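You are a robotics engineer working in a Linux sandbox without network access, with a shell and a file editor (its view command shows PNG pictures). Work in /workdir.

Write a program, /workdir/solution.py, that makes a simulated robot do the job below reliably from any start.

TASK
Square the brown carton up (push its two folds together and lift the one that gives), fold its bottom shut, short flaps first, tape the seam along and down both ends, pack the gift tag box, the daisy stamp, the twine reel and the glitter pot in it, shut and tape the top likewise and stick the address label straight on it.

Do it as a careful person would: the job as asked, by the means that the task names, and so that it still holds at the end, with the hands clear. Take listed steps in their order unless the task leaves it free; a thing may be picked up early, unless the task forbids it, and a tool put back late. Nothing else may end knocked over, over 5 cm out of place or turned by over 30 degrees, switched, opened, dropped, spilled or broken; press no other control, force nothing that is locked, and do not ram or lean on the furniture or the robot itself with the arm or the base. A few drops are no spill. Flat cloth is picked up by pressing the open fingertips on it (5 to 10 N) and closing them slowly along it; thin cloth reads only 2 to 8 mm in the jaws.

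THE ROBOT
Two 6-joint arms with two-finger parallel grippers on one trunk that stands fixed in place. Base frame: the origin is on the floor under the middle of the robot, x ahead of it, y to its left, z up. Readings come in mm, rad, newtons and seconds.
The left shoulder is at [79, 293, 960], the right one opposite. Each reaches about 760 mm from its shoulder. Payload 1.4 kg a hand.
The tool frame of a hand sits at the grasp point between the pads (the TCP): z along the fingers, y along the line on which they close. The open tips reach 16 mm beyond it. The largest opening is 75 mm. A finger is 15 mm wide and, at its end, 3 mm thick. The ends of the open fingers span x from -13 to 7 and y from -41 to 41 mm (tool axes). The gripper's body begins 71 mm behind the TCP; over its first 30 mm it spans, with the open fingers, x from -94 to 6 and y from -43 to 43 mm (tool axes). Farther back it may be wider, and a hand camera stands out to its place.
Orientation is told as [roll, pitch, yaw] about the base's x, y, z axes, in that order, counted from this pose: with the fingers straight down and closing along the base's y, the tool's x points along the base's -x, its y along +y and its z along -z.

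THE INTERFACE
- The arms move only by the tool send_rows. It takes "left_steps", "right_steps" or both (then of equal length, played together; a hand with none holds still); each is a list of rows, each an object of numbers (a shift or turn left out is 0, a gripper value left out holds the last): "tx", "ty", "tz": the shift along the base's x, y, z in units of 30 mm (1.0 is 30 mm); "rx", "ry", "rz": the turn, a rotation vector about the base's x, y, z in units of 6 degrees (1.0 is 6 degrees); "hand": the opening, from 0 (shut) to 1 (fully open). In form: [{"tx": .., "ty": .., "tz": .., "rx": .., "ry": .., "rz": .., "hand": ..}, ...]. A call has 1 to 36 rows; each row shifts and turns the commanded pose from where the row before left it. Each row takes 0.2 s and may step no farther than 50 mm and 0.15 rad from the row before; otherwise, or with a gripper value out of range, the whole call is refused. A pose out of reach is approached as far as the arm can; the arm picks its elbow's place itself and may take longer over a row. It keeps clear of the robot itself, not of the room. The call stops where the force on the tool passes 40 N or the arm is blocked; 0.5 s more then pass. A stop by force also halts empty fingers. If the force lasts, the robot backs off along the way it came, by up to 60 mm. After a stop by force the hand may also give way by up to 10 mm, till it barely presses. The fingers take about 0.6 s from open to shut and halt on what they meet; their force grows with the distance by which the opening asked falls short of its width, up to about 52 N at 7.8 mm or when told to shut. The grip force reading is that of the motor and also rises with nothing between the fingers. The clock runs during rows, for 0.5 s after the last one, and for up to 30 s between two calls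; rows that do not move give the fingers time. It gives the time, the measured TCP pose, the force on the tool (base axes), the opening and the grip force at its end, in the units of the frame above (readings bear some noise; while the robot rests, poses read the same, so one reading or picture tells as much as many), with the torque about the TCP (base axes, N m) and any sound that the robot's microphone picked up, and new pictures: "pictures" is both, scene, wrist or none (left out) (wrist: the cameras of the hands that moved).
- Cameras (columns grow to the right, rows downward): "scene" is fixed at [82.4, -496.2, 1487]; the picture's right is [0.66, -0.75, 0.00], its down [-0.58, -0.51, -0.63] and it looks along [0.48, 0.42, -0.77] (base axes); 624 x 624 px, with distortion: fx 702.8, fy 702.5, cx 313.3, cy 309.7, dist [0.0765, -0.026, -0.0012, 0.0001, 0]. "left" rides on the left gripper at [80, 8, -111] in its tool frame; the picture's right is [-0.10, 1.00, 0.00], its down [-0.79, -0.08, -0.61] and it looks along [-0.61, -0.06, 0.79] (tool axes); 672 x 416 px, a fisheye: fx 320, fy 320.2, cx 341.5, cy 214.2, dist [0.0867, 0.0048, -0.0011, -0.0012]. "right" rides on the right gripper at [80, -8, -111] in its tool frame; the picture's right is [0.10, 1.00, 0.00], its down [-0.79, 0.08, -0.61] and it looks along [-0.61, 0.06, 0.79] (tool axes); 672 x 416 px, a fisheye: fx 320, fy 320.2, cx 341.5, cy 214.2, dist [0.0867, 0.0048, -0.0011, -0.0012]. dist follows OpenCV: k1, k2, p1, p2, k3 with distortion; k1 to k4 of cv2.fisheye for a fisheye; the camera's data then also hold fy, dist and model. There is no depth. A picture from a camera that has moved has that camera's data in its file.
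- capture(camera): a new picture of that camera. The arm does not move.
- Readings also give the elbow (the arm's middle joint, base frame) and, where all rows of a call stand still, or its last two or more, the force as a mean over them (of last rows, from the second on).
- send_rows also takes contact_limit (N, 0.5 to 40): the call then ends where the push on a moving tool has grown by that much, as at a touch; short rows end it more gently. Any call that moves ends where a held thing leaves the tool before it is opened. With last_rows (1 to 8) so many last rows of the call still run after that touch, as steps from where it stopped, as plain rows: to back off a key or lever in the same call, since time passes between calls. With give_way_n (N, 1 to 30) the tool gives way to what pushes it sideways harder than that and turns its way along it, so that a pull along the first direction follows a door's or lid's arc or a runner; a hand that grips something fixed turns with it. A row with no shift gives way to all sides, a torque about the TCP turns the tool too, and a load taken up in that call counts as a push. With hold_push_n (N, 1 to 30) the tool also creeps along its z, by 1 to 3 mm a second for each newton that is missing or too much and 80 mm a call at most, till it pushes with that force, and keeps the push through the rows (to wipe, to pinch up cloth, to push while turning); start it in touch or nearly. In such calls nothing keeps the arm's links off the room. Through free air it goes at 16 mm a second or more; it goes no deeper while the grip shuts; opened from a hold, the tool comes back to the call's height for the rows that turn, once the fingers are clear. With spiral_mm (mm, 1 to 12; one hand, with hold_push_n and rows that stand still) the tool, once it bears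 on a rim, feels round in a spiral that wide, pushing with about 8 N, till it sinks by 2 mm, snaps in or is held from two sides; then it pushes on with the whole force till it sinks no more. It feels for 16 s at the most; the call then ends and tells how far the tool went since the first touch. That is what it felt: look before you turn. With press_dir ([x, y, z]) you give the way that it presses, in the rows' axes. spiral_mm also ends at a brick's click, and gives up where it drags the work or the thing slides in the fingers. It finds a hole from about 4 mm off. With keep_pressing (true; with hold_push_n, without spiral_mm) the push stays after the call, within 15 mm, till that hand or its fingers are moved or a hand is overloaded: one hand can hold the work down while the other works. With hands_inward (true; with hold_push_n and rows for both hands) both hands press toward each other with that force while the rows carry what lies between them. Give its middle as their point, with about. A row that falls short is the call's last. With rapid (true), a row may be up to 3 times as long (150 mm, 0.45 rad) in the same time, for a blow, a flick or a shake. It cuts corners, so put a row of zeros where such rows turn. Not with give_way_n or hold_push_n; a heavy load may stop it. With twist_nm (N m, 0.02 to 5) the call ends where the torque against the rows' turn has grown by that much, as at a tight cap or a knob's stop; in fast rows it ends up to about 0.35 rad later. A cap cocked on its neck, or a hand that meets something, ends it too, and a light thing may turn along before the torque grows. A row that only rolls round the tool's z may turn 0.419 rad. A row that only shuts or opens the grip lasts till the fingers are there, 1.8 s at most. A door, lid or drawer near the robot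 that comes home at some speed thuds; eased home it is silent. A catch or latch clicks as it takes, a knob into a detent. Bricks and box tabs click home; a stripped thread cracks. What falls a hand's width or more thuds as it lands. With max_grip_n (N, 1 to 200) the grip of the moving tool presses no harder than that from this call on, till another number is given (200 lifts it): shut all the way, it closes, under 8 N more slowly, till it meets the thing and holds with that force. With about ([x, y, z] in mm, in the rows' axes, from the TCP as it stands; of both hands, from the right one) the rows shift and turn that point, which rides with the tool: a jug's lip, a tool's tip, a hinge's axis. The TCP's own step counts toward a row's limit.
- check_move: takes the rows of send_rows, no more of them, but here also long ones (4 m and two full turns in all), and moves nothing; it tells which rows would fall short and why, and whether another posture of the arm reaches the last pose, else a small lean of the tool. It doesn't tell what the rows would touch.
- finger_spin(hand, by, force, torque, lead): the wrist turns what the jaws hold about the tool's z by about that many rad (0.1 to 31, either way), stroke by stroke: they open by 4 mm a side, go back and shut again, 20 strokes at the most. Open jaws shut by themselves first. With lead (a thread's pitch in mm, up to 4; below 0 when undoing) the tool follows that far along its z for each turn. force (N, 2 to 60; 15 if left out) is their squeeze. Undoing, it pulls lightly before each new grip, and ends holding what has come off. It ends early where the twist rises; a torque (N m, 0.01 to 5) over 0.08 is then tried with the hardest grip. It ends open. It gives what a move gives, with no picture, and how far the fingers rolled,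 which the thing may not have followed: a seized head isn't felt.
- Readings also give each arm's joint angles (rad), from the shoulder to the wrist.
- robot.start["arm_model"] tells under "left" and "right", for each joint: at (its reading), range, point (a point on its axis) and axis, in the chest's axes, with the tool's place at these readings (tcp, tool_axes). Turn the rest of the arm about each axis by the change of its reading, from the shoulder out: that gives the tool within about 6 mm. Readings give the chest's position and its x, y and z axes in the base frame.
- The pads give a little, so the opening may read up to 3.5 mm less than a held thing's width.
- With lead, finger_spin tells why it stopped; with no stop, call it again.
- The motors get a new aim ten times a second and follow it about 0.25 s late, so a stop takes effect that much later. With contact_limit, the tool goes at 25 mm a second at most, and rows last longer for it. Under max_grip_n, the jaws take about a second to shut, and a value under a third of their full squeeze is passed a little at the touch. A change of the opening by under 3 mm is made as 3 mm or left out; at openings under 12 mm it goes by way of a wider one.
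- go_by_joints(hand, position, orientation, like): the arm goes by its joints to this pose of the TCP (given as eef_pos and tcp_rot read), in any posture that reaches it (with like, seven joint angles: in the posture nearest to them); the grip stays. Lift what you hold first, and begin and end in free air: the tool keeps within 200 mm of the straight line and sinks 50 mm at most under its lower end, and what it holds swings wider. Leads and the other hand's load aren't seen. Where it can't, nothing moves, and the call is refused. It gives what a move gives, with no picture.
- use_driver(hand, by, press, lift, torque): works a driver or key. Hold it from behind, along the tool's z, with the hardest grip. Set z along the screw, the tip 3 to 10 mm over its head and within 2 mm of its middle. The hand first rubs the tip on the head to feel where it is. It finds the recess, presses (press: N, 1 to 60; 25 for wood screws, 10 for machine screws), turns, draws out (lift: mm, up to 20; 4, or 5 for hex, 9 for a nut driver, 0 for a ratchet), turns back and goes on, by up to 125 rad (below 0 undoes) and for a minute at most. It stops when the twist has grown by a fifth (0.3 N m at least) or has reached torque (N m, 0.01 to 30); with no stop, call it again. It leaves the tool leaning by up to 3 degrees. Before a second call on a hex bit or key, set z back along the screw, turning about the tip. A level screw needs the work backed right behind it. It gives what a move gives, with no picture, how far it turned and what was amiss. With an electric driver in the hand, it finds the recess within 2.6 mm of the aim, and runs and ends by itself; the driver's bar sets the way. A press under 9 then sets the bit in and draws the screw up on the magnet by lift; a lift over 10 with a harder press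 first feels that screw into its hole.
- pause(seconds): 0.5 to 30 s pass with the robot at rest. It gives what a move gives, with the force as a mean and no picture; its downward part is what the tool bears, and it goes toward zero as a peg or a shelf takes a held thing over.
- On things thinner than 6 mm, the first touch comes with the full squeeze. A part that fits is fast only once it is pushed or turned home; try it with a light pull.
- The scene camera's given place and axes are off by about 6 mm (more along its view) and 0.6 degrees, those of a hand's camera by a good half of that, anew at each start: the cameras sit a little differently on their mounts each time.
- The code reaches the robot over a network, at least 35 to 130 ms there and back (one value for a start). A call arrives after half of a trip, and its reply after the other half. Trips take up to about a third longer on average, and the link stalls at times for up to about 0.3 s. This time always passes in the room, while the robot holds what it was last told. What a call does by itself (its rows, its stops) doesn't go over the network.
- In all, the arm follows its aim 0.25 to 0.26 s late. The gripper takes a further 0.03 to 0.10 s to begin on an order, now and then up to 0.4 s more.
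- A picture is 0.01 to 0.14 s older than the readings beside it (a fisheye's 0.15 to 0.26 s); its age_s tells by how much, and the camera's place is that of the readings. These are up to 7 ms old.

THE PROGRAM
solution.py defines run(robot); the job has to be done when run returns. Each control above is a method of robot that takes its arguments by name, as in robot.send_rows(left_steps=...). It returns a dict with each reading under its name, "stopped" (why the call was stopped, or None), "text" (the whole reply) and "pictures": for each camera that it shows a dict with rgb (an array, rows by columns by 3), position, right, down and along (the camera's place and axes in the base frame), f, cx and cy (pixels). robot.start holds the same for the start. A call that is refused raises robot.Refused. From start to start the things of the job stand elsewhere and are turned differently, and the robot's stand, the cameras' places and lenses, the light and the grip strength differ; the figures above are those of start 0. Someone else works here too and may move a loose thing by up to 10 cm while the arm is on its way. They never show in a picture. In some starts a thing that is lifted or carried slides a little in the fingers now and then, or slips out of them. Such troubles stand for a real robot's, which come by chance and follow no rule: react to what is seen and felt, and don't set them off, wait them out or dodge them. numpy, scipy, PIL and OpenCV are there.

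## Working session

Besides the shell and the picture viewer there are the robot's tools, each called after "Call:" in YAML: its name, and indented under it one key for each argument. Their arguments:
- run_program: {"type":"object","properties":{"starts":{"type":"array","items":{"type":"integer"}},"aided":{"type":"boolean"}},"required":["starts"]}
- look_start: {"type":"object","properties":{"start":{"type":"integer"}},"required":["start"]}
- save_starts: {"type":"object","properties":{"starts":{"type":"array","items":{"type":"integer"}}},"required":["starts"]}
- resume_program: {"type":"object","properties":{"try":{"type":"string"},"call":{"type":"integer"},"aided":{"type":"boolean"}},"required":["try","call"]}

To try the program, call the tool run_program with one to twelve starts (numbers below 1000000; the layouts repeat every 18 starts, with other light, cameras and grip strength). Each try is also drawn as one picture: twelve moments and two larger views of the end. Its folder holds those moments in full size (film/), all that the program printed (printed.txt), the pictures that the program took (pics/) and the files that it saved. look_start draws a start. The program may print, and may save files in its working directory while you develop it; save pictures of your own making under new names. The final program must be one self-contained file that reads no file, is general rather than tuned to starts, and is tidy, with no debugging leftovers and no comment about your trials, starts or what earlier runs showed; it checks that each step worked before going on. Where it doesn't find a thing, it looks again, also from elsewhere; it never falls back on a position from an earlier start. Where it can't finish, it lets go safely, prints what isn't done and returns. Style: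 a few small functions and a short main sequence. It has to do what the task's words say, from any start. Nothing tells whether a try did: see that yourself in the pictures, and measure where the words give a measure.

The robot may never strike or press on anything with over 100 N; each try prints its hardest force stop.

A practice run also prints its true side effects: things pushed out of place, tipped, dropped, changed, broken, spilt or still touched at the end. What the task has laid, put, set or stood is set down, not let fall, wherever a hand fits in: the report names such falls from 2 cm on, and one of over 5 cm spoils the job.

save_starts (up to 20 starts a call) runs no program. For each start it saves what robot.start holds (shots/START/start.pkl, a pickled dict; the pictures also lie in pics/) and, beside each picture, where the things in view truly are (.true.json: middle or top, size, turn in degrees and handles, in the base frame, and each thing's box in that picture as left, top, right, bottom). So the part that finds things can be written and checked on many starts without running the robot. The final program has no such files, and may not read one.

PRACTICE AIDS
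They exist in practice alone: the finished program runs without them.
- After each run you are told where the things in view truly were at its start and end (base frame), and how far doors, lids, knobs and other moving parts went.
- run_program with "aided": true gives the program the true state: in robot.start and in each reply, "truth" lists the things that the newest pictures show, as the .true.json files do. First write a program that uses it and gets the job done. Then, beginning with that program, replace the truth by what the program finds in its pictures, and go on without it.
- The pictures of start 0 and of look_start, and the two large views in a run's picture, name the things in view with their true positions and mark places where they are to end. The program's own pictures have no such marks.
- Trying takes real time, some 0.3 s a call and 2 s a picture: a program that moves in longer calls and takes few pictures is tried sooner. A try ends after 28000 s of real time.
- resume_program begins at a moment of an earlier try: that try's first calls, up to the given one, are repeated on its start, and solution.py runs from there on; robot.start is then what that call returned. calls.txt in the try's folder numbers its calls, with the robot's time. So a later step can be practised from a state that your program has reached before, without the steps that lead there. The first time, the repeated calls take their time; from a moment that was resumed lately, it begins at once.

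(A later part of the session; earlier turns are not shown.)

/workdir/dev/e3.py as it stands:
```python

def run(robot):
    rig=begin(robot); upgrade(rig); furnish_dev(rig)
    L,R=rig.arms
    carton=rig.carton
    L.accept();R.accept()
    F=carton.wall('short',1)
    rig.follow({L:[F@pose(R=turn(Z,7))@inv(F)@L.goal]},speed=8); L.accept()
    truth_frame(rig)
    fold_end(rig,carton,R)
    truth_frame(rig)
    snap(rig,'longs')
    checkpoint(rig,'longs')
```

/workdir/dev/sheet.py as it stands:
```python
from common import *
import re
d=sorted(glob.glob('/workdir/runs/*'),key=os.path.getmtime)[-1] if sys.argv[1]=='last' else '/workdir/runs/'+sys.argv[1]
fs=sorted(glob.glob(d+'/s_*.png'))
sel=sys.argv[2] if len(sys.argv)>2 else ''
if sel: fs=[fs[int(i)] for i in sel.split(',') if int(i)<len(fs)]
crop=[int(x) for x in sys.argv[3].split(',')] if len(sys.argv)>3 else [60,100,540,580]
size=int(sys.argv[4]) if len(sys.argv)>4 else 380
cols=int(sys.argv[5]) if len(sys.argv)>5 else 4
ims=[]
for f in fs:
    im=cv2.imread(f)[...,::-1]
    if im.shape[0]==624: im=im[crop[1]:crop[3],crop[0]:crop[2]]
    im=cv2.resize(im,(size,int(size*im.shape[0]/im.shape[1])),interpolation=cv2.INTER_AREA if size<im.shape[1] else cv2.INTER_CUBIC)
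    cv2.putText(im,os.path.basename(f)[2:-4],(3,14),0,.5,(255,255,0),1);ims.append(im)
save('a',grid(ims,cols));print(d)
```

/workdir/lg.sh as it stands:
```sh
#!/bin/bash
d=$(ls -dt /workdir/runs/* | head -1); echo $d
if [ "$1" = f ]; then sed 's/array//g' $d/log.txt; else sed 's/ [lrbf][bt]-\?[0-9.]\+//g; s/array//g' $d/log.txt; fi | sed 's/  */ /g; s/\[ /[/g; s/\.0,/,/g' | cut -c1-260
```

```bash
cd /workdir; ls runs/022_start16/*.png runs/02[0-3]_start16/s_*.png 2>/dev/null | head -30; python3 - <<'E'
import cv2,numpy as np
a=cv2.imread('runs/041_start16/s_00_down.png')[455:624,300:624]
cv2.imwrite('v/a.png',cv2.resize(a,None,fx=3,fy=3,interpolation=cv2.INTER_CUBIC))
E
```

```text
runs/020_start16/s_00_open.png
runs/020_start16/s_01_shut.png
runs/020_start16/s_02_up30.png
runs/020_start16/s_03_up60.png
runs/020_start16/s_04_up80.png
runs/020_start16/s_05_up100.png
runs/020_start16/s_06_up130.png
runs/020_start16/s_07_down.png
runs/020_start16/s_08_let.png
runs/020_start16/s_09_free.png
runs/021_start16/s_00_up.png
runs/021_start16/s_01_up.png
runs/021_start16/s_02_up.png
runs/022_start16/film.png
runs/022_start16/s_00_g1.png
runs/022_start16/s_00_g1.png
runs/022_start16/s_01_lifted.png
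runs/022_start16/s_01_lifted.png
runs/022_start16/s_02_turned.png
runs/022_start16/s_02_turned.png
runs/022_start16/s_03_over.png
runs/022_start16/s_03_over.png
runs/022_start16/s_04_over.png
runs/022_start16/s_04_over.png
runs/022_start16/s_05_g2.png
runs/022_start16/s_05_g2.png
runs/022_start16/s_06_lifted.png
runs/022_start16/s_06_lifted.png
runs/022_start16/s_07_lifted.png
runs/022_start16/s_07_lifted.png
```

View /workdir/v/a.png

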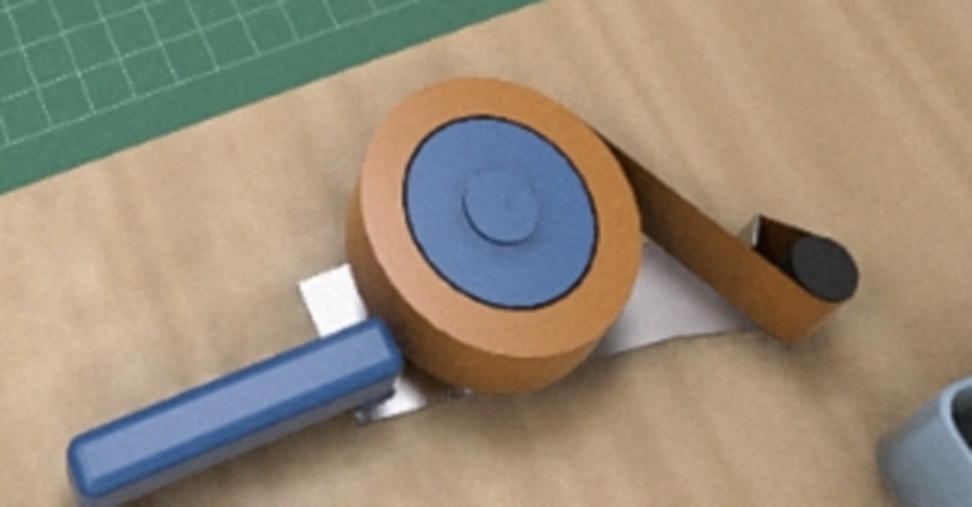

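```bash
cd /workdir; sed -n '/^def run(robot)/,$p' runs/022_start16/solution.py | grep -v "^CK" | cut -c1-220; cut -c1-200 runs/022_start16/log.txt | head -30
```

```text
def run(robot):
    rig=begin(robot); upgrade(rig); furnish_dev(rig)
    L,R=rig.arms
    L.accept();R.accept()
    G=flat_pose(446,-527,0,769); del rig.room['gun']
    up=lambda h:pose((0,0,h))
    g1=gun_grip(-70,15,-1)
    rig.grip({R:0.7})
    rig.travel(R,up(60)@G@g1,gun_blocks(G),within=1.5)
    note('empty',weigh(rig,R))
    rig.move({R:G@g1},speed=12,within=1.5)
    rig.grip({R:0},rows=5); snap(rig,'g1'); note(R.width,true_gun(rig))
    hold_gun(R,g1,0)
    rig.follow({R:[up(60)@G@g1]},speed=12)
    note('gun',weigh(rig,R)); snap(rig,'lifted'); note(true_gun(rig))
    hold_gun(R,g1,3)
    G2=G@pose((-70,-16,0))@pose((-10,-30,0),turn(Z,55))@pose((70,16,0))
    rig.follow({R:[up(25)@G2@g1]},speed=20); snap(rig,'turned'); note(true_gun(rig))
    rig.follow({R:[G2@g1]},speed=8); hold_nothing(R); rig.follow({R:[G2@g1]},speed=8)
    rig.grip({R:0.7},rows=4); rig.move({R:up(60)@G2@g1})
    g2=gun_grip(-42,0,1)
    rig.travel(R,up(60)@G2@g2,gun_blocks(G2),within=1.5); snap(rig,'over'); note(true_gun(rig),G2[:3,3]); snap(rig,'over',R)
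    rig.move({R:G2@g2},speed=12,within=1.5)
    rig.grip({R:0},rows=5); note(R.width); snap(rig,'g2',R)
    hold_gun(R,g2,3)
    rig.follow({R:[up(80)@G2@g2]},speed=12); snap(rig,'lifted'); note(true_gun(rig));snap(rig,'lifted',R)
    C=flat_pose(420,-170,10)
    rig.travel(R,C@gun_on_seam(-60,80,250)@g2); snap(rig,'ready'); note(true_gun(rig),(R.now()@inv(g2))[:3,3]);snap(rig,'ready',R)
    checkpoint(rig,'gun')
[68] empty [-0.2  0.5 -0.3 -2.8  0.5 -0.2]
[73] g1 ([425.0, -140.0, 742.0], -90.0, 0) rb-0 bb0 rt-0 bt0 bw178 | L [277.4 301.8 996. ] [ 0.9 -0.3  0. ] R [ 383.8 -544.1  747.6] [ 1.3 -1.6 -0.8]
[73] 21.8 ([455.0, -525.0, 769.0], 0.0, 0, [[362.0, -543.0, 769.0]])
[82] gun [ 0.  -0.3 -4.3 -5.2 39.2  3. ]
[83] lifted ([425.0, -140.0, 742.0], -90.0, 0) rb-0 bb0 fb0 bt0 bw178 | L [277.4 301.8 996. ] [ 0.6 -0.2  0.3] R [ 368.3 -536.4  791.4] [ 0.8  0.5 -5.8]
[83] ([441.0, -518.0, 808.0], 0.0, 5, [[347.0, -535.0, 815.0]])
[85] turned ([425.0, -140.0, 742.0], -90.0, 0) rb-0 bb0 fb0 bt0 bw178 | L [277.4 301.8 996. ] [ 0.5  0.6 -0.7] R [ 367.5 -567.3  772.2] [-2.9  3.6 -3. ]
[85] ([400.0, -504.0, 794.0], 55.0, 1, [[361.0, -591.0, 795.0]])
[93] over ([425.0, -140.0, 742.0], -90.0, 0) rb-0 bb0 fb0 bt0 bw178 | L [277.3 301.8 996.4] [-0.1 -1.2 -0.5] R [ 379.9 -553.   806.7] [ 3.7 -3.5 -0.5]
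[93] ([403.0, -506.0, 769.0], 55.0, 0, [[364.0, -593.0, 769.0]]) [ 393.  -506.5  769. ]
[95] over ([425.0, -140.0, 742.0], -90.0, 0) rb-0 bb0 bt0 rw2 bw178 | L [277.3 301.8 996.4] [ 0.2 -0.7 -0.9] R [ 379.7 -553.3  806.7] [ 2.7 -3.2 -0.3]
[100] 21.8
[102] g2 ([425.0, -140.0, 742.0], -90.0, 0) rb-0 bb0 fb0 bt0 bw178 | L [277.3 301.8 996.4] [ 0.1  0.3 -0.7] R [ 380.1 -553.2  747. ] [-1.6  2.6  1.3]
[104] lifted ([425.0, -140.0, 742.0], -90.0, 0) rb-0 bb0 fb0 bt0 bw178 | L [277.3 301.8 996.4] [ 0.2 -0.7 -0.5] R [ 377.1 -550.   818.2] [-2.1  2.9 -6.8]
[104] ([399.0, -504.0, 840.0], 55.0, 1, [[359.0, -591.0, 840.0]])
[106] lifted ([425.0, -140.0, 742.0], -90.0, 0) rb-0 bb0 fb0 bt0 bw178 | L [277.3 301.8 996.4] [ 0.6 -0.2 -0.5] R [ 377.4 -549.1  818.2] [ 0.4  0.3 -6.1]
[109] ready ([425.0, -140.0, 742.0], -90.0, 0) fb0 lb0 ft0 lt0 bt0 lw2 bw178 rw2 | L [277.8 301.8 996.9] [ 0.5 -0.2 -0.5] R [ 445.  -190.2  995.3] [ 5.5  0.7 -5.2]
[109] ([440.0, -226.0, 958.0], -78.0, 90, [[431.0, -179.0, 1040.0]]) [ 427.5 -224.4  959.3]
[111] ready ([425.0, -140.0, 742.0], -90.0, 0) fb0 lb0 ft0 lt0 bt0 lw2 bw178 rw2 | L [277.8 301.8 996.9] [-0.1  0.   0.2] R [ 444.6 -190.4  994.4] [ 3.1  0.7 -3.5]
[111] CHECKPOINT gun t 159.4
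```

```bash
cd /workdir; ls; wc -l src/*.py dev/harness.py dev/e3.py; cat build.sh go.sh
```

```text
__pycache__
build.sh
dev
go.sh
lg.sh
pics
runs
shots
solution.py
src
start0
truthtab.py
v
  120 src/a_geom.py
  151 src/b_arm.py
  110 src/b_room.py
  137 src/c_rig.py
  161 src/d_mat.py
   58 src/e_cal.py
  232 src/f_carton.py
   33 src/g_gun.py
  118 dev/harness.py
   13 dev/e3.py
 1133 total
#!/bin/bash
# usage: build.sh experiment [checkpoint file]
cd /workdir; cat src/[a-y]*.py dev/harness.py $1 > solution.py
if [ -n "$2" ]; then echo "CK = '$(base64 -w0 $2)'" >> solution.py; grep "CHECKPOINT $(basename $2 .pkl | cut -c4-) " $(dirname $2)/log.txt; else echo "CK = ''" >> solution.py; fi
python3 -m py_compile solution.py
#!/bin/bash
# log of the last run, and its snapshots as one sheet
cd /workdir; d=$(ls -dt runs/*|head -1); grep -c "OUT OF" $d/log.txt; ./lg.sh ${F:-f} | grep -v "${V:-choose\|pair\|OUT OF}" | tail -${N:-60}; tail -3 $d/printed.txt
cd dev; python3 sheet.py last "$1" ${2:-60,100,540,580} ${3:-300} ${4:-4} >/dev/null 2>&1 || python3 -c "
import cv2,numpy as np;cv2.imwrite('/workdir/v/a.png',np.zeros((8,8,3),np.uint8))"
```

```bash
cd /workdir; cat src/a_geom.py src/b_arm.py src/b_room.py
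```

```text
import itertools

import cv2
import numpy as np
from scipy import ndimage
from scipy.optimize import least_squares
from scipy.spatial.transform import Rotation

TABLE = 740.0
X, Y, Z = np.eye(3)
DOWN = np.diag([-1.0, 1.0, -1.0])


class Trouble(Exception):
    """A step could not be done."""


# ---------------------------------------------------------------- geometry

def vec(*values):
    return np.array(values, float)


def unit(v):
    return v / np.linalg.norm(v, axis=-1, keepdims=True)


def turn(axis, degrees):
    """The rotation about an axis by one angle, or by each of many."""
    K, a = np.cross(np.eye(3), axis), np.radians(degrees)[..., None, None]
    return np.eye(3) + np.sin(a) * K + (1 - np.cos(a)) * (K @ K)


def rotvec(R):
    return Rotation.from_matrix(R).as_rotvec()


def pose(p=(0, 0, 0), R=np.eye(3)):
    T = np.zeros(np.broadcast_shapes(np.shape(p)[:-1], R.shape[:-2]) + (4, 4))
    T[..., :3, :3], T[..., :3, 3], T[..., 3, 3] = R, p, 1
    return T


def inv(T):
    return np.linalg.inv(T)


def apply(T, points):
    return np.asarray(points, float) @ T[:3, :3].T + T[:3, 3]


def nudge(six):
    """The small motion given by a shift (mm) and a rotation vector (rad)."""
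    return pose(six[:3], Rotation.from_rotvec(six[3:6]).as_matrix())


def flat_pose(x, y, degrees, z=TABLE):
    return pose((x, y, z), turn(Z, degrees))


def heading(T):
    return np.degrees(np.arctan2(T[1, 0], T[0, 0]))


def wrap(degrees, period=360):
    return (degrees + period / 2) % period - period / 2


class View:
    """A picture with the lens and the place of its camera."""

    def __init__(self, picture, T=None):
        self.rgb = picture["rgb"]
        self.focal = vec(picture["f"], picture["fy"])
        self.centre = vec(picture["cx"], picture["cy"])
        self.dist = np.array(picture["dist"], float)
        self.fisheye = picture["model"] == "fisheye"
        axes = np.column_stack([picture[k] for k in ("right", "down", "along")])
        self.told = pose(picture["position"], Rotation.from_matrix(axes).as_matrix())
        self.T = self.told if T is None else T

    def project(self, points, T=None):
        """Pixels of points; those behind the camera land far outside the picture."""
        p = apply(inv(self.T if T is None else T), points)
        x, y, z = p[..., 0], p[..., 1], p[..., 2]
        k = self.dist
        if self.fisheye:
            r = np.hypot(x, y) + 1e-9
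            a = np.arctan2(r, z)
            s = a * (1 + k[0] * a**2 + k[1] * a**4 + k[2] * a**6 + k[3] * a**8) / r
            u, v, seen = x * s, y * s, a < 1.35
        else:
            x, y = x / np.maximum(z, 1), y / np.maximum(z, 1)
            r2 = x * x + y * y
            s = 1 + k[0] * r2 + k[1] * r2**2 + k[4] * r2**3
            u = x * s + 2 * k[2] * x * y + k[3] * (r2 + 2 * x * x)
            v = y * s + k[2] * (r2 + 2 * y * y) + 2 * k[3] * x * y
            seen = r2 < 1.2
        return np.where(seen[..., None], np.stack([u, v], -1) * self.focal + self.centre, -9999.0)

    def rays(self, pixels):
        K = vec(self.focal[0], 0, self.centre[0], 0, self.focal[1], self.centre[1], 0, 0, 1).reshape(3, 3)
        undistort = cv2.fisheye.undistortPoints if self.fisheye else cv2.undistortPoints
        xy = undistort(np.asarray(pixels, float).reshape(-1, 1, 2), K, self.dist).reshape(-1, 2)
        return unit(np.column_stack([xy, np.ones(len(xy))])) @ self.T[:3, :3].T

    def at_height(self, pixels, z):
        d = self.rays(pixels)
        return self.T[:3, 3] + d * ((z - self.T[2, 3]) / d[:, 2:])

    def sample(self, image, points, T=None):
        px = self.project(points, T).astype(np.float32)
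        px = px.reshape(px.shape[0], -1, 2)
        out = cv2.remap(image, px[..., 0], px[..., 1], cv2.INTER_LINEAR)
        return out.reshape(np.shape(points)[:-1] + image.shape[2:])

    def rectify(self, image, plane, xs, ys):
        """The image as it falls on the x-y plane of a frame: rows follow ys, columns xs."""
        gx, gy = np.meshgrid(xs, ys)
        return self.sample(image, apply(plane, np.stack([gx, gy, 0 * gx], -1)))


# ---------------------------------------------------------------- arms

LINKS = vec([0, 0, 0], [20, 0, 0], [0, 0, 264], [245, 0, 60], [74, 0, 0], [0, 0, 0])
AXES = vec(Z, Y, Y, Y, Z, X)
FLANGE = pose((166.3, 0, -44), vec([0, 0, 1], [0, 1, 0], [-1, 0, 0]))
LOW = vec(-2.5, -1.536, -1.536, -1.536, -1.536, -2.06)
HIGH = vec(2.5, 2.06, 1.483, 1.536, 1.536, 2.06)
MASSES = vec(0, 1.3, 0.9, 0.46, 0.35, 0.8)
CENTRES = vec([0, 0, 0], [0, 0, 132], [125, 0, 55], [60, 0, 0], [10, 0, 0], [80, 0, 0])
SAG = np.radians([0.07, 0.07, 0.06, 0.3, 0.45, 0.45])
STIFFNESS = vec(80, 80, 80, 10, 10, 10)
FRICTION = np.radians([0.22, 0.55, 0.4, 0.4, 0.35, 0.35])
TIP = vec(-3, 0, 16)
# Spread of an arm's unknowns: joint offsets, camera mount, stand, sag.
SPREAD = np.r_[np.radians([0.4, 0.4, 0.4, 2.5, 2.5, 2.5]), [2.5] * 3, [0.005] * 3, 15, 15, 3, 0.001, 0.001, 0.006, SAG * 0.3]


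class Arm:
    """One arm: its kinematics, the errors of its readings and the pose that it was last told."""

    def __init__(self, side):
        self.side = side
        self.sign = 1 if side == "right" else -1
        self.base = vec(60, -300 * self.sign, 960)
        self.aim = None
        self.opening = 1.0
        self.errors = np.zeros(len(SPREAD))
        self.goal, self.push, self.point = None, np.zeros(3), TIP
        self.weight, self.weight_at = 0.0, TIP
        self.slack = np.zeros(6)
        self.held = np.zeros((0, 4))

    def read(self, reply):
        def get(name):
            return np.array(reply[f"{self.side}_{name}"], float)

        self.reading = pose(get("eef_pos"), Rotation.from_euler("xyz", get("tcp_rot")).as_matrix() @ DOWN)
        self.force, self.width = get("wrist_force"), float(get("gripper_width"))
        q = get("joint angles")
        self.q = vec(self.sign * q[0], q[1], q[3] - np.pi / 2, q[4], self.sign * (np.pi / 2 - q[5]), self.sign * q[6])
        if self.aim is None:
            self.aim = self.goal = self.reading
            self.wanted = self.q

    def frames(self, q):
        """The poses of the six links and of the tool."""
        out = [pose(self.base)]
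        for k in range(6):
            out.append(out[-1] @ pose(LINKS[k], turn(AXES[k], np.degrees(q[..., k]))))
        return out[1:] + [out[-1] @ FLANGE]

    def joints(self, T):
        """Joint angles for tool poses, and their least distance from a limit (negative: out of reach)."""
        W = T @ inv(FLANGE)
        x, y, z = np.moveaxis(W[..., :3, 3] - self.base, -1, 0)
        yaw = np.arctan2(y, x)
        R = turn(Z, -np.degrees(yaw)) @ W[..., :3, :3]
        swing = np.arcsin(np.clip(R[..., 1, 0], -1, 1))
        pitch = (np.arctan2(-R[..., 2, 0], R[..., 0, 0]) + np.pi / 2) % (2 * np.pi) - np.pi / 2
        roll = np.arctan2(-R[..., 1, 2], R[..., 1, 1])
        r, h = np.hypot(x, y) - 20 - 74 * np.cos(pitch), z + 74 * np.sin(pitch)
        upper, fore, span = 264.0, np.hypot(245, 60), np.hypot(r, h)
        bend = np.arccos(np.clip((span**2 - upper**2 - fore**2) / (2 * upper * fore), -1, 1))
        shoulder = np.arctan2(r, h) - np.arctan2(fore * np.sin(bend), upper + fore * np.cos(bend))
        elbow = bend - np.arctan2(245, 60)
        q = np.stack([yaw, shoulder, elbow, pitch - shoulder - elbow, swing, roll], -1)
        low, high = LOW + np.maximum(self.errors[:6], 0), HIGH + np.minimum(self.errors[:6], 0)
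        return q, np.minimum(np.minimum(q - low, high - q).min(-1), (upper + fore - 2 - span) / 100)

    def weight_torques(self, q):
        frames = np.array(self.frames(q)[:6])
        centres = np.einsum("nij,nj->ni", frames[:, :3, :3], CENTRES) + frames[:, :3, 3]
        outer = np.triu(np.ones((6, 6))) * MASSES
        moments = outer @ centres - outer.sum(1)[:, None] * frames[:, :3, 3]
        return np.einsum("ni,nij,nj->n", np.cross(moments, -0.00981 * Z), frames[:, :3, :3], AXES)

    def true(self, told=None, errors=None):
        """Where the tool really is when it reads the pose told."""
        e = self.errors if errors is None else errors
        q = self.joints(self.reading if told is None else told)[0]
        T = self.frames(q + e[:6] + (SAG + e[18:]) * self.weight_torques(q))[-1]
        return pose(self.base) @ nudge(e[12:18]) @ pose(-self.base) @ T

    def told(self, T):
        """The reading at which the tool really has the pose T."""
        told = T
        for _ in range(3):
            told = told @ inv(self.true(told)) @ T
        return told

    def torques(self, q):
        """The joint torques (N m) that the push and the thing held ask for."""
        frames = np.array(self.frames(q))
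        axes = np.einsum("nij,nj->ni", frames[:6, :3, :3], AXES)
        loads = (self.point, self.push), (self.weight_at, self.weight * Z)
        return sum((np.cross(apply(frames[6], at) - frames[:6, :3, 3], force) * axes).sum(1) for at, force in loads) / 1000

    def command(self, T, push):
        """The pose to tell, so that the soft joints bring the tool to T and it pushes there with this force."""
        q = self.joints(self.told(T))[0]
        self.slack = np.clip(self.slack + 4 * (q - self.wanted), -FRICTION, FRICTION)
        self.goal, self.push, self.wanted = T, push, q
        return self.frames(q + self.slack + self.torques(q) * (1 / STIFFNESS + SAG))[-1]

    def accept(self):
        """Takes the place at which the hand has come to rest in free air as the one that was asked for."""
        self.goal, self.push = self.now(), np.zeros(3)
        self.wanted = self.joints(self.told(self.goal))[0]
        self.aim = self.command(self.goal, self.push)

    def now(self):
        """Where the tool really is, with the give of the links under its load."""
        return self.true(self.frames(self.q - SAG * self.torques(self.q))[-1])

    def lag(self):
        """How far the working point is short of its goal, and the further push that would take it there."""
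        frames = np.array(self.frames(self.q))
        axes = np.einsum("nij,nj->ni", frames[:6, :3, :3], AXES)
        levers = np.cross(axes, apply(frames[6], self.point) - frames[:6, :3, 3])
        short = apply(self.goal, self.point) - apply(self.now(), self.point)
        return short, np.linalg.solve(levers.T * (1 / STIFFNESS + SAG) @ levers / 1000 + np.eye(3), short)

    def camera(self, view, reading, errors=None):
        e = self.errors if errors is None else errors
        return self.true(reading, e) @ inv(reading) @ view.told @ nudge(e[6:12])

    def margin(self, T):
        return self.joints(T)[1]

    def bearing(self, p):
        return np.degrees(np.arctan2(p[1] - self.base[1], p[0] - self.base[0]))


def facing(along, camera_side):
    """The tool's axes with the fingers along one direction and the camera on the given side."""
    z = unit(vec(*along))
    x = unit(camera_side - z * (z @ camera_side))
    return np.column_stack([x, np.cross(z, x), z])


def tip_at(point, R):
    return pose(point - R @ TIP, R)


def touch(points, normals, R):
    """Poses in which the end of the shut fingers lies on surfaces, and how steeply the fingers' sides rise from them."""
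    x, y, z = np.moveaxis(np.einsum("...ij,...i->...j", R, normals), -1, 0)
    corner = np.stack([10 * np.tanh(5 * x), 3 * np.tanh(5 * y), 0 * z], -1)
    return tip_at(points + np.einsum("...ij,...j->...i", R, corner), R), -z - 0.75 * np.maximum(x, 0) - 0.2 * np.abs(y)


# ---------------------------------------------------------------- keeping clear

# Balls (x, y, z, radius) that cover the arm: one open finger, the hand, the wrist and the forearm.
FINGER = vec([-7, 2, 13, 3], [3, 2, 13, 3], [-13, 3, 3, 4], [2, 3, 3, 5], [-21, 5, -9, 6], [1, 5, -9, 6], [-10, 6, -16, 7],
             [-33, 7, -25, 8], [-1, 7, -25, 8], [-18, 8, -32, 9], [-48, 10, -42, 11], [-3, 10, -42, 11], [-26, 12, -52, 13],
             [-80, 13, -62, 14], [-56, 14, -62, 15], [-6, 14, -62, 15])
HAND = vec(*[[x, y, -78, 18] for x in (-79, -44, -9) for y in (-30, 0, 30)], [-84, 0, -102, 16], [-44, 0, -108, 31], [-44, 0, -138, 31],
           [0, 0, -124, 9], [20, 0, -124, 9], [40, 0, -124, 9], [60, 0, -124, 9], [87, 0, -123, 22])
WRIST = vec([0, 0, 0, 42], [45, 0, 10, 42], [55, 0, 65, 45])
FOREARM = vec([0, 0, 0, 50], [60, 0, 55, 40], [120, 0, 60, 38], [180, 0, 60, 38])


def balls(arm, q, opening=None):
    """Centres and radii of the balls that cover an arm and what it holds."""
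    parts = {6: np.vstack([FINGER, FINGER * (1, -1, 1, 1), HAND, arm.held]), 3: WRIST, 2: FOREARM}
    frames = arm.frames(q)
    centres = [part[:, :3] @ np.swapaxes(frames[k][..., :3, :3], -1, -2) + frames[k][..., None, :3, 3] for k, part in parts.items()]
    apart = 37.5 * np.asarray(arm.opening if opening is None else opening)[..., None, None] * frames[6][..., None, :3, 1]
    centres[0][..., :32, :] += apart * np.repeat((1, -1), 16)[:, None]
    return np.concatenate(centres, -2), np.concatenate([part[:, 3] for part in parts.values()])


def block(T, low, high):
    """A box between two corners in a frame."""
    low, high = vec(*low), vec(*high)
    return inv(T @ pose((low + high) / 2)).astype(np.float32), np.abs(high - low).astype(np.float32) / 2


def distances(points, blocks):
    """Signed distance of each point from the nearest block."""
    points, least = points.astype(np.float32), np.float32(1e3)
    for T, half in blocks:
        beyond = np.abs(points @ np.swapaxes(T[..., :3, :3], -1, -2) + T[..., None, :3, 3]) - half
        outside = np.maximum(beyond, 0)
        deepest = np.maximum(np.maximum(beyond[..., 0], beyond[..., 1]), beyond[..., 2])
        least = np.minimum(least, np.sqrt(np.einsum("...i,...i", outside, outside)) + np.minimum(deepest, 0))
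    return least


def arm_blocks(arm, T=None, opening=None):
    """Blocks that cover an arm, for the other one to avoid."""
    frames = arm.frames(arm.joints(arm.goal if T is None else T)[0])
    wide = 37.5 * (arm.opening if opening is None else opening)
    return [block(frames[6], (-25, -wide - 8, -12), (8, wide + 8, 16)), block(frames[6], (-55, -wide - 20, -45), (8, wide + 20, -12)),
            block(frames[6], (-94, -wide - 30, -112), (8, wide + 30, -45)), block(frames[6], (-75, -30, -166), (-13, 30, -112)),
            block(frames[6], (-13, -20, -142), (105, 20, -104)), block(frames[3], (-38, -38, -38), (98, 38, 105)),
            block(frames[2], (-40, -38, 0), (245, 38, 98)), block(frames[1], (-45, -45, 0), (45, 45, 300))]


def room_left(arm, q, blocks, opening=None, touching=False):
    """The least gap between an arm and the blocks. At work, the fingertips may touch and the rest needs ever more room."""
    centres, radii = balls(arm, q, opening)
    if touching:
        radii = radii + np.r_[np.tile(np.clip((4 - FINGER[:, 2]) * 0.1, -8, 6) - 12 * (FINGER[:, 2] > 0), 2), np.full(len(radii) - 32, 6)]
    return (distances(centres, blocks) - radii).min(-1)


def orientations(step=15):
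    """Tool axes in all directions that point level or downward, each at all rolls."""
    leans = [turn(Z, spin) @ turn(Y, -lean) @ turn(Z, -spin) for lean in range(0, 106, step * 2 // 3)
             for spin in np.linspace(0, 360, int(360 / step * np.sin(np.radians(lean))) + 1, endpoint=False)]
    return (np.array(leans)[:, None] @ turn(Z, np.arange(0, 360, step)) @ DOWN).reshape(-1, 3, 3)


ORIENTATIONS = orientations()


def rate(arm, paths, blocks, opening=None, touching=True):
    """Marks for paths (path, step, pose) by their distance from the joints' limits and from things: below 0 is no good."""
    q, margin = arm.joints(paths)
    marks = (margin.min(1) - 0.04) * 60
    marks[np.abs(np.diff(q, axis=1)).max((1, 2), initial=0) > 1.5] = -99
    good = marks > 0
    if good.any():
        gaps = room_left(arm, q[good], blocks, opening, touching).min(1)
        worst = np.minimum(marks[good], gaps)
        marks[good] = np.where(worst < 0, worst, 1 / (1 / (marks[good] + 1e-3) + 1 / (np.abs(gaps) + 1e-3) + 0.05))
    return marks


def route(arm, goal, blocks, want=14):
    """Joint angles on a clear way from where the arm is to the goal: direct, or by one or two places in between."""
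    start, end = arm.joints(arm.goal)[0], arm.joints(goal)[0]
    ends = room_left(arm, np.array([start, end]), blocks)
    shares, spread = np.linspace(0, 1, 17)[:, None], 0

    def clear(a, b):
        q = a[..., None, :] + shares * (b - a)[..., None, :]
        need = np.minimum(*[least - 2 + 40 * np.abs(q - at).max(-1) for least, at in zip(ends, (start, end))])
        return (room_left(arm, q, blocks) > np.minimum(need, want * (1 - spread))).all(-1)

    if clear(start, end):
        return [end]
    rng = np.random.default_rng(0)
    for spread in (0.1, 0.2, 0.3, 0.45, 0.6):
        hands = arm.frames(start + rng.choice((0, 0, 0.2, 0.5, 0.8, 1, 1), (240, 1)) * (end - start))[-1]
        lifts = rng.normal(0, 100 * spread, (240, 3)) + rng.random((240, 1)) * (120 + 300 * spread) * Z
        turns = Rotation.from_rotvec(rng.normal(0, spread, (240, 3))).as_matrix()
        vias, margin = arm.joints(pose(lifts) @ hands @ pose(-60 * rng.random((240, 1)) * Z, turns))
        vias = vias[margin > 0.08]
        vias = vias[room_left(arm, vias, blocks) > want * (1 - spread)]
        firsts, lasts = vias[clear(start, vias)], vias[clear(vias, end)]
        ways = [(a, b) for a in firsts for b in lasts]
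        ways.sort(key=lambda way: np.linalg.norm(np.diff([start, *way, end], axis=0) * (2, 2, 2, 1, 1, 0.5), axis=1).sum())
        for a, b in ways[:80]:
            if clear(a, b):
                return [a, b, end]
    raise Trouble(f"the {arm.side} arm found no clear way")
```

```bash
cd /workdir; cat src/c_rig.py src/g_gun.py
```

```text
# ---------------------------------------------------------------- moving

def between(A, B, share):
    R = Rotation.from_rotvec(share * rotvec(B[:3, :3] @ A[:3, :3].T)).as_matrix() @ A[:3, :3]
    return pose(A[:3, 3] + share * (B[:3, 3] - A[:3, 3]), R)


def gap(A, B):
    """Distance (mm) and angle (degrees) from one pose to another."""
    return np.linalg.norm(B[:3, 3] - A[:3, 3]), np.degrees(np.linalg.norm(rotvec(B[:3, :3] @ A[:3, :3].T)))


def row(A, B, opening):
    step = [*(B[:3, 3] - A[:3, 3]) / 30, *np.degrees(rotvec(B[:3, :3] @ A[:3, :3].T)) / 6, opening]
    return dict(zip(("tx", "ty", "tz", "rx", "ry", "rz", "hand"), map(float, step)))


class Rig:
    """The robot with both arms."""

    def __init__(self, robot):
        self.robot = robot
        self.left, self.right = self.arms = Arm("left"), Arm("right")
        self.mat = self.scene_camera = None
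        self.room = {}
        self.take(robot.start)

    def take(self, reply):
        self.reply = reply
        for arm in self.arms:
            arm.read(reply)

    def play(self, tracks, **options):
        """Sends poses, one a row, for one or both arms. Returns why it was stopped, if it was."""
        rows = {arm: [] for arm in tracks}
        for poses in zip(*tracks.values()):
            n = int(np.max([gap(arm.aim, T) / vec(48, 8.3) for arm, T in zip(tracks, poses)])) + 1
            for arm, T in zip(tracks, poses):
                rows[arm] += [row(between(arm.aim, T, k / n), between(arm.aim, T, (k + 1) / n), arm.opening) for k in range(n)]
                arm.aim = T
        for first in range(0, len(rows[arm]), 36):
            self.take(self.robot.send_rows(**{arm.side + "_steps": rows[arm][first:first + 36] for arm in tracks}, **options))
            if self.reply["stopped"]:
                for arm in tracks:
                    arm.push = np.zeros(3)
                    arm.accept()
                    arm.aim = arm.reading
                return self.reply["stopped"]
        return None

    def follow(self, paths, speed=30, **options):
        """Moves arms through true poses, each alone or with the force to push with, at speed mm a row."""
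        tracks = {arm: [] for arm in paths}
        for goals in zip(*paths.values()):
            goals = [goal if isinstance(goal, tuple) else (goal, np.zeros(3)) for goal in goals]
            far = np.max([(*gap(arm.goal, T), np.linalg.norm(push - arm.push)) for arm, (T, push) in zip(paths, goals)], axis=0)
            n = int(max(far[0] / speed, far[1] / min(speed / 3, 6.5), far[2] / 3)) + 1
            for arm, (T, push) in zip(paths, goals):
                start, before = arm.goal, arm.push
                tracks[arm] += [arm.command(between(start, T, k / n), before + (push - before) * k / n) for k in range(1, n + 1)]
        for arm in tracks:
            worst = min(tracks[arm], key=arm.margin)
            if arm.margin(worst) < -0.05:
                note("OUT OF REACH", arm.side, arm.margin(worst), worst[:3, 3], arm.joints(worst)[0])
        return self.play(tracks, **options)

    def move(self, goals, speed=30, within=None):
        """Moves hands through free air, and goes on correcting till they are within so many mm."""
        for _ in range(4):
            stopped = self.follow({arm: [T] for arm, T in goals.items()}, speed)
            for arm in goals:
                arm.accept()
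            if stopped or not within or all(gap(arm.goal, T)[0] < within for arm, T in goals.items()):
                return stopped

    def work(self, paths, speed=10, within=5, most=7):
        """Follows paths of (pose, push) against a resistance, mending each push by up to so many newtons as the hand lags."""
        extras = {arm: np.zeros(3) for arm in paths}
        for goals in zip(*paths.values()):
            for _ in range(3):
                stopped = self.follow({arm: [(T, push + extras[arm])] for arm, (T, push) in zip(paths, goals)}, speed)
                if stopped:
                    raise Trouble(f"a hand was stopped at work: {stopped}")
                lags = {arm: arm.lag() for arm in paths}
                for arm, (_, more) in lags.items():
                    extras[arm] = (extras[arm] + 0.8 * more) / max(np.linalg.norm(extras[arm] + 0.8 * more) / most, 1)
                if all(np.linalg.norm(short) < within for short, _ in lags.values()):
                    break
            brief(self, *[x for arm in paths for x in (arm.side[0], lags[arm][0], arm.push)])
        return max(np.linalg.norm(short) for short, _ in lags.values())

    def other(self, arm):
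        return self.arms[arm is self.left]

    def around(self, arm, *things):
        """All that an arm has to keep clear of: the room, the other arm and these blocks."""
        return [part for group in self.room.values() for part in group] + arm_blocks(self.other(arm)) + list(things)

    def travel(self, arm, goal, things=(), speed=40, within=None):
        """Takes a hand to a pose by a clear way."""
        q, path = arm.joints(arm.goal)[0], []
        for via in route(arm, goal, self.around(arm, *things)):
            count = int(np.abs(via - q).max() / 0.04) + 1
            poses = arm.frames(q + (via - q) * np.linspace(0, 1, count + 1)[1:, None])[-1]
            for T, following in zip(poses, [*poses[1:], None]):
                far = following is None or gap(path[-1] if path else arm.goal, following) / vec(speed, 6.5)
                if np.max(far) >= 1:
                    path.append(T)
            q = via
        stopped = self.follow({arm: path}, speed)
        arm.accept()
        if stopped:
            raise Trouble(f"the {arm.side} arm was stopped on its way: {stopped}")
        if within and gap(arm.goal, goal)[0] > within:
            self.move({arm: goal}, within=within)

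    def grip(self, openings, rows=3, **options):
        for arm, opening in openings.items():
            arm.opening = opening
        return self.play({arm: [arm.aim] * rows for arm in openings}, **options)

    def park(self, *arms):
        self.move({arm: pose((270, -arm.sign * 300, 1010), turn(Y, -15) @ DOWN) for arm in arms}, speed=45)

    def rest(self, arm, things=()):
        """Takes a hand out of the other one's way."""
        self.travel(arm, pose((250, -arm.sign * 420, 1030), turn(Z, -arm.sign * 30) @ turn(Y, -20) @ DOWN), things)

    def look(self, arm=None):
        if arm is None:
            return View(self.robot.capture(camera="scene")["pictures"]["scene"], self.scene_camera)
        self.take(self.robot.pause(seconds=0.5))
        view = View(self.robot.capture(camera=arm.side)["pictures"][arm.side])
        view.T = arm.camera(view, arm.reading)
        return view


# ---------------------------------------------------------------- the tape gun

ROLLER, ROLL = vec(142, -48, 0), vec(37, 12, 0)
GUN = vec(*[[x, -16, 0, 19] for x in range(-140, -20, 25)], *[[37 + 28 * np.cos(a), 12 + 28 * np.sin(a), 0, 32] for a in np.arange(7) * 0.9],
          [100, 0, 0, 27], [120, -30, 14, 14], [120, -30, -14, 14], [142, -48, 14, 13], [142, -48, -14, 13])


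def gun_blocks(T):
    return [block(T, (-153, -27, -29), (-20, -5, 16)), block(T @ pose(ROLL), (-52, -45, -29), (52, 52, 29)), block(T, (80, -60, -29), (154, 30, 27))]


def gun_grip(at, lean, side):
    """The hand's pose on the handle, in the gun's frame: leaning toward the roll, the camera on the roll's side or not."""
    return pose((at, -16, -6), facing(turn(Y, -lean) @ -Z, side * X))


def gun_on_seam(y, z, degrees):
    """The gun's pose in the carton's frame, with its roller at y, z and its nose pointing at an angle from the seam."""
    nose = turn(X, degrees) @ Y
    R = np.column_stack([nose, np.cross(nose, X), -X])
    return pose(vec(0, y, z) - R @ ROLLER, R)


def hold_gun(arm, grip, weight=4.0):
    """Tells the arm that it holds the gun by this grip."""
    arm.held = np.column_stack([apply(inv(grip), GUN[:, :3]), GUN[:, 3]])
    arm.weight, arm.weight_at, arm.point = weight, apply(inv(grip), (25, 0, 0)), apply(inv(grip), ROLLER)


def hold_nothing(arm):
    arm.held, arm.weight, arm.point = np.zeros((0, 4)), 0.0, TIP
```

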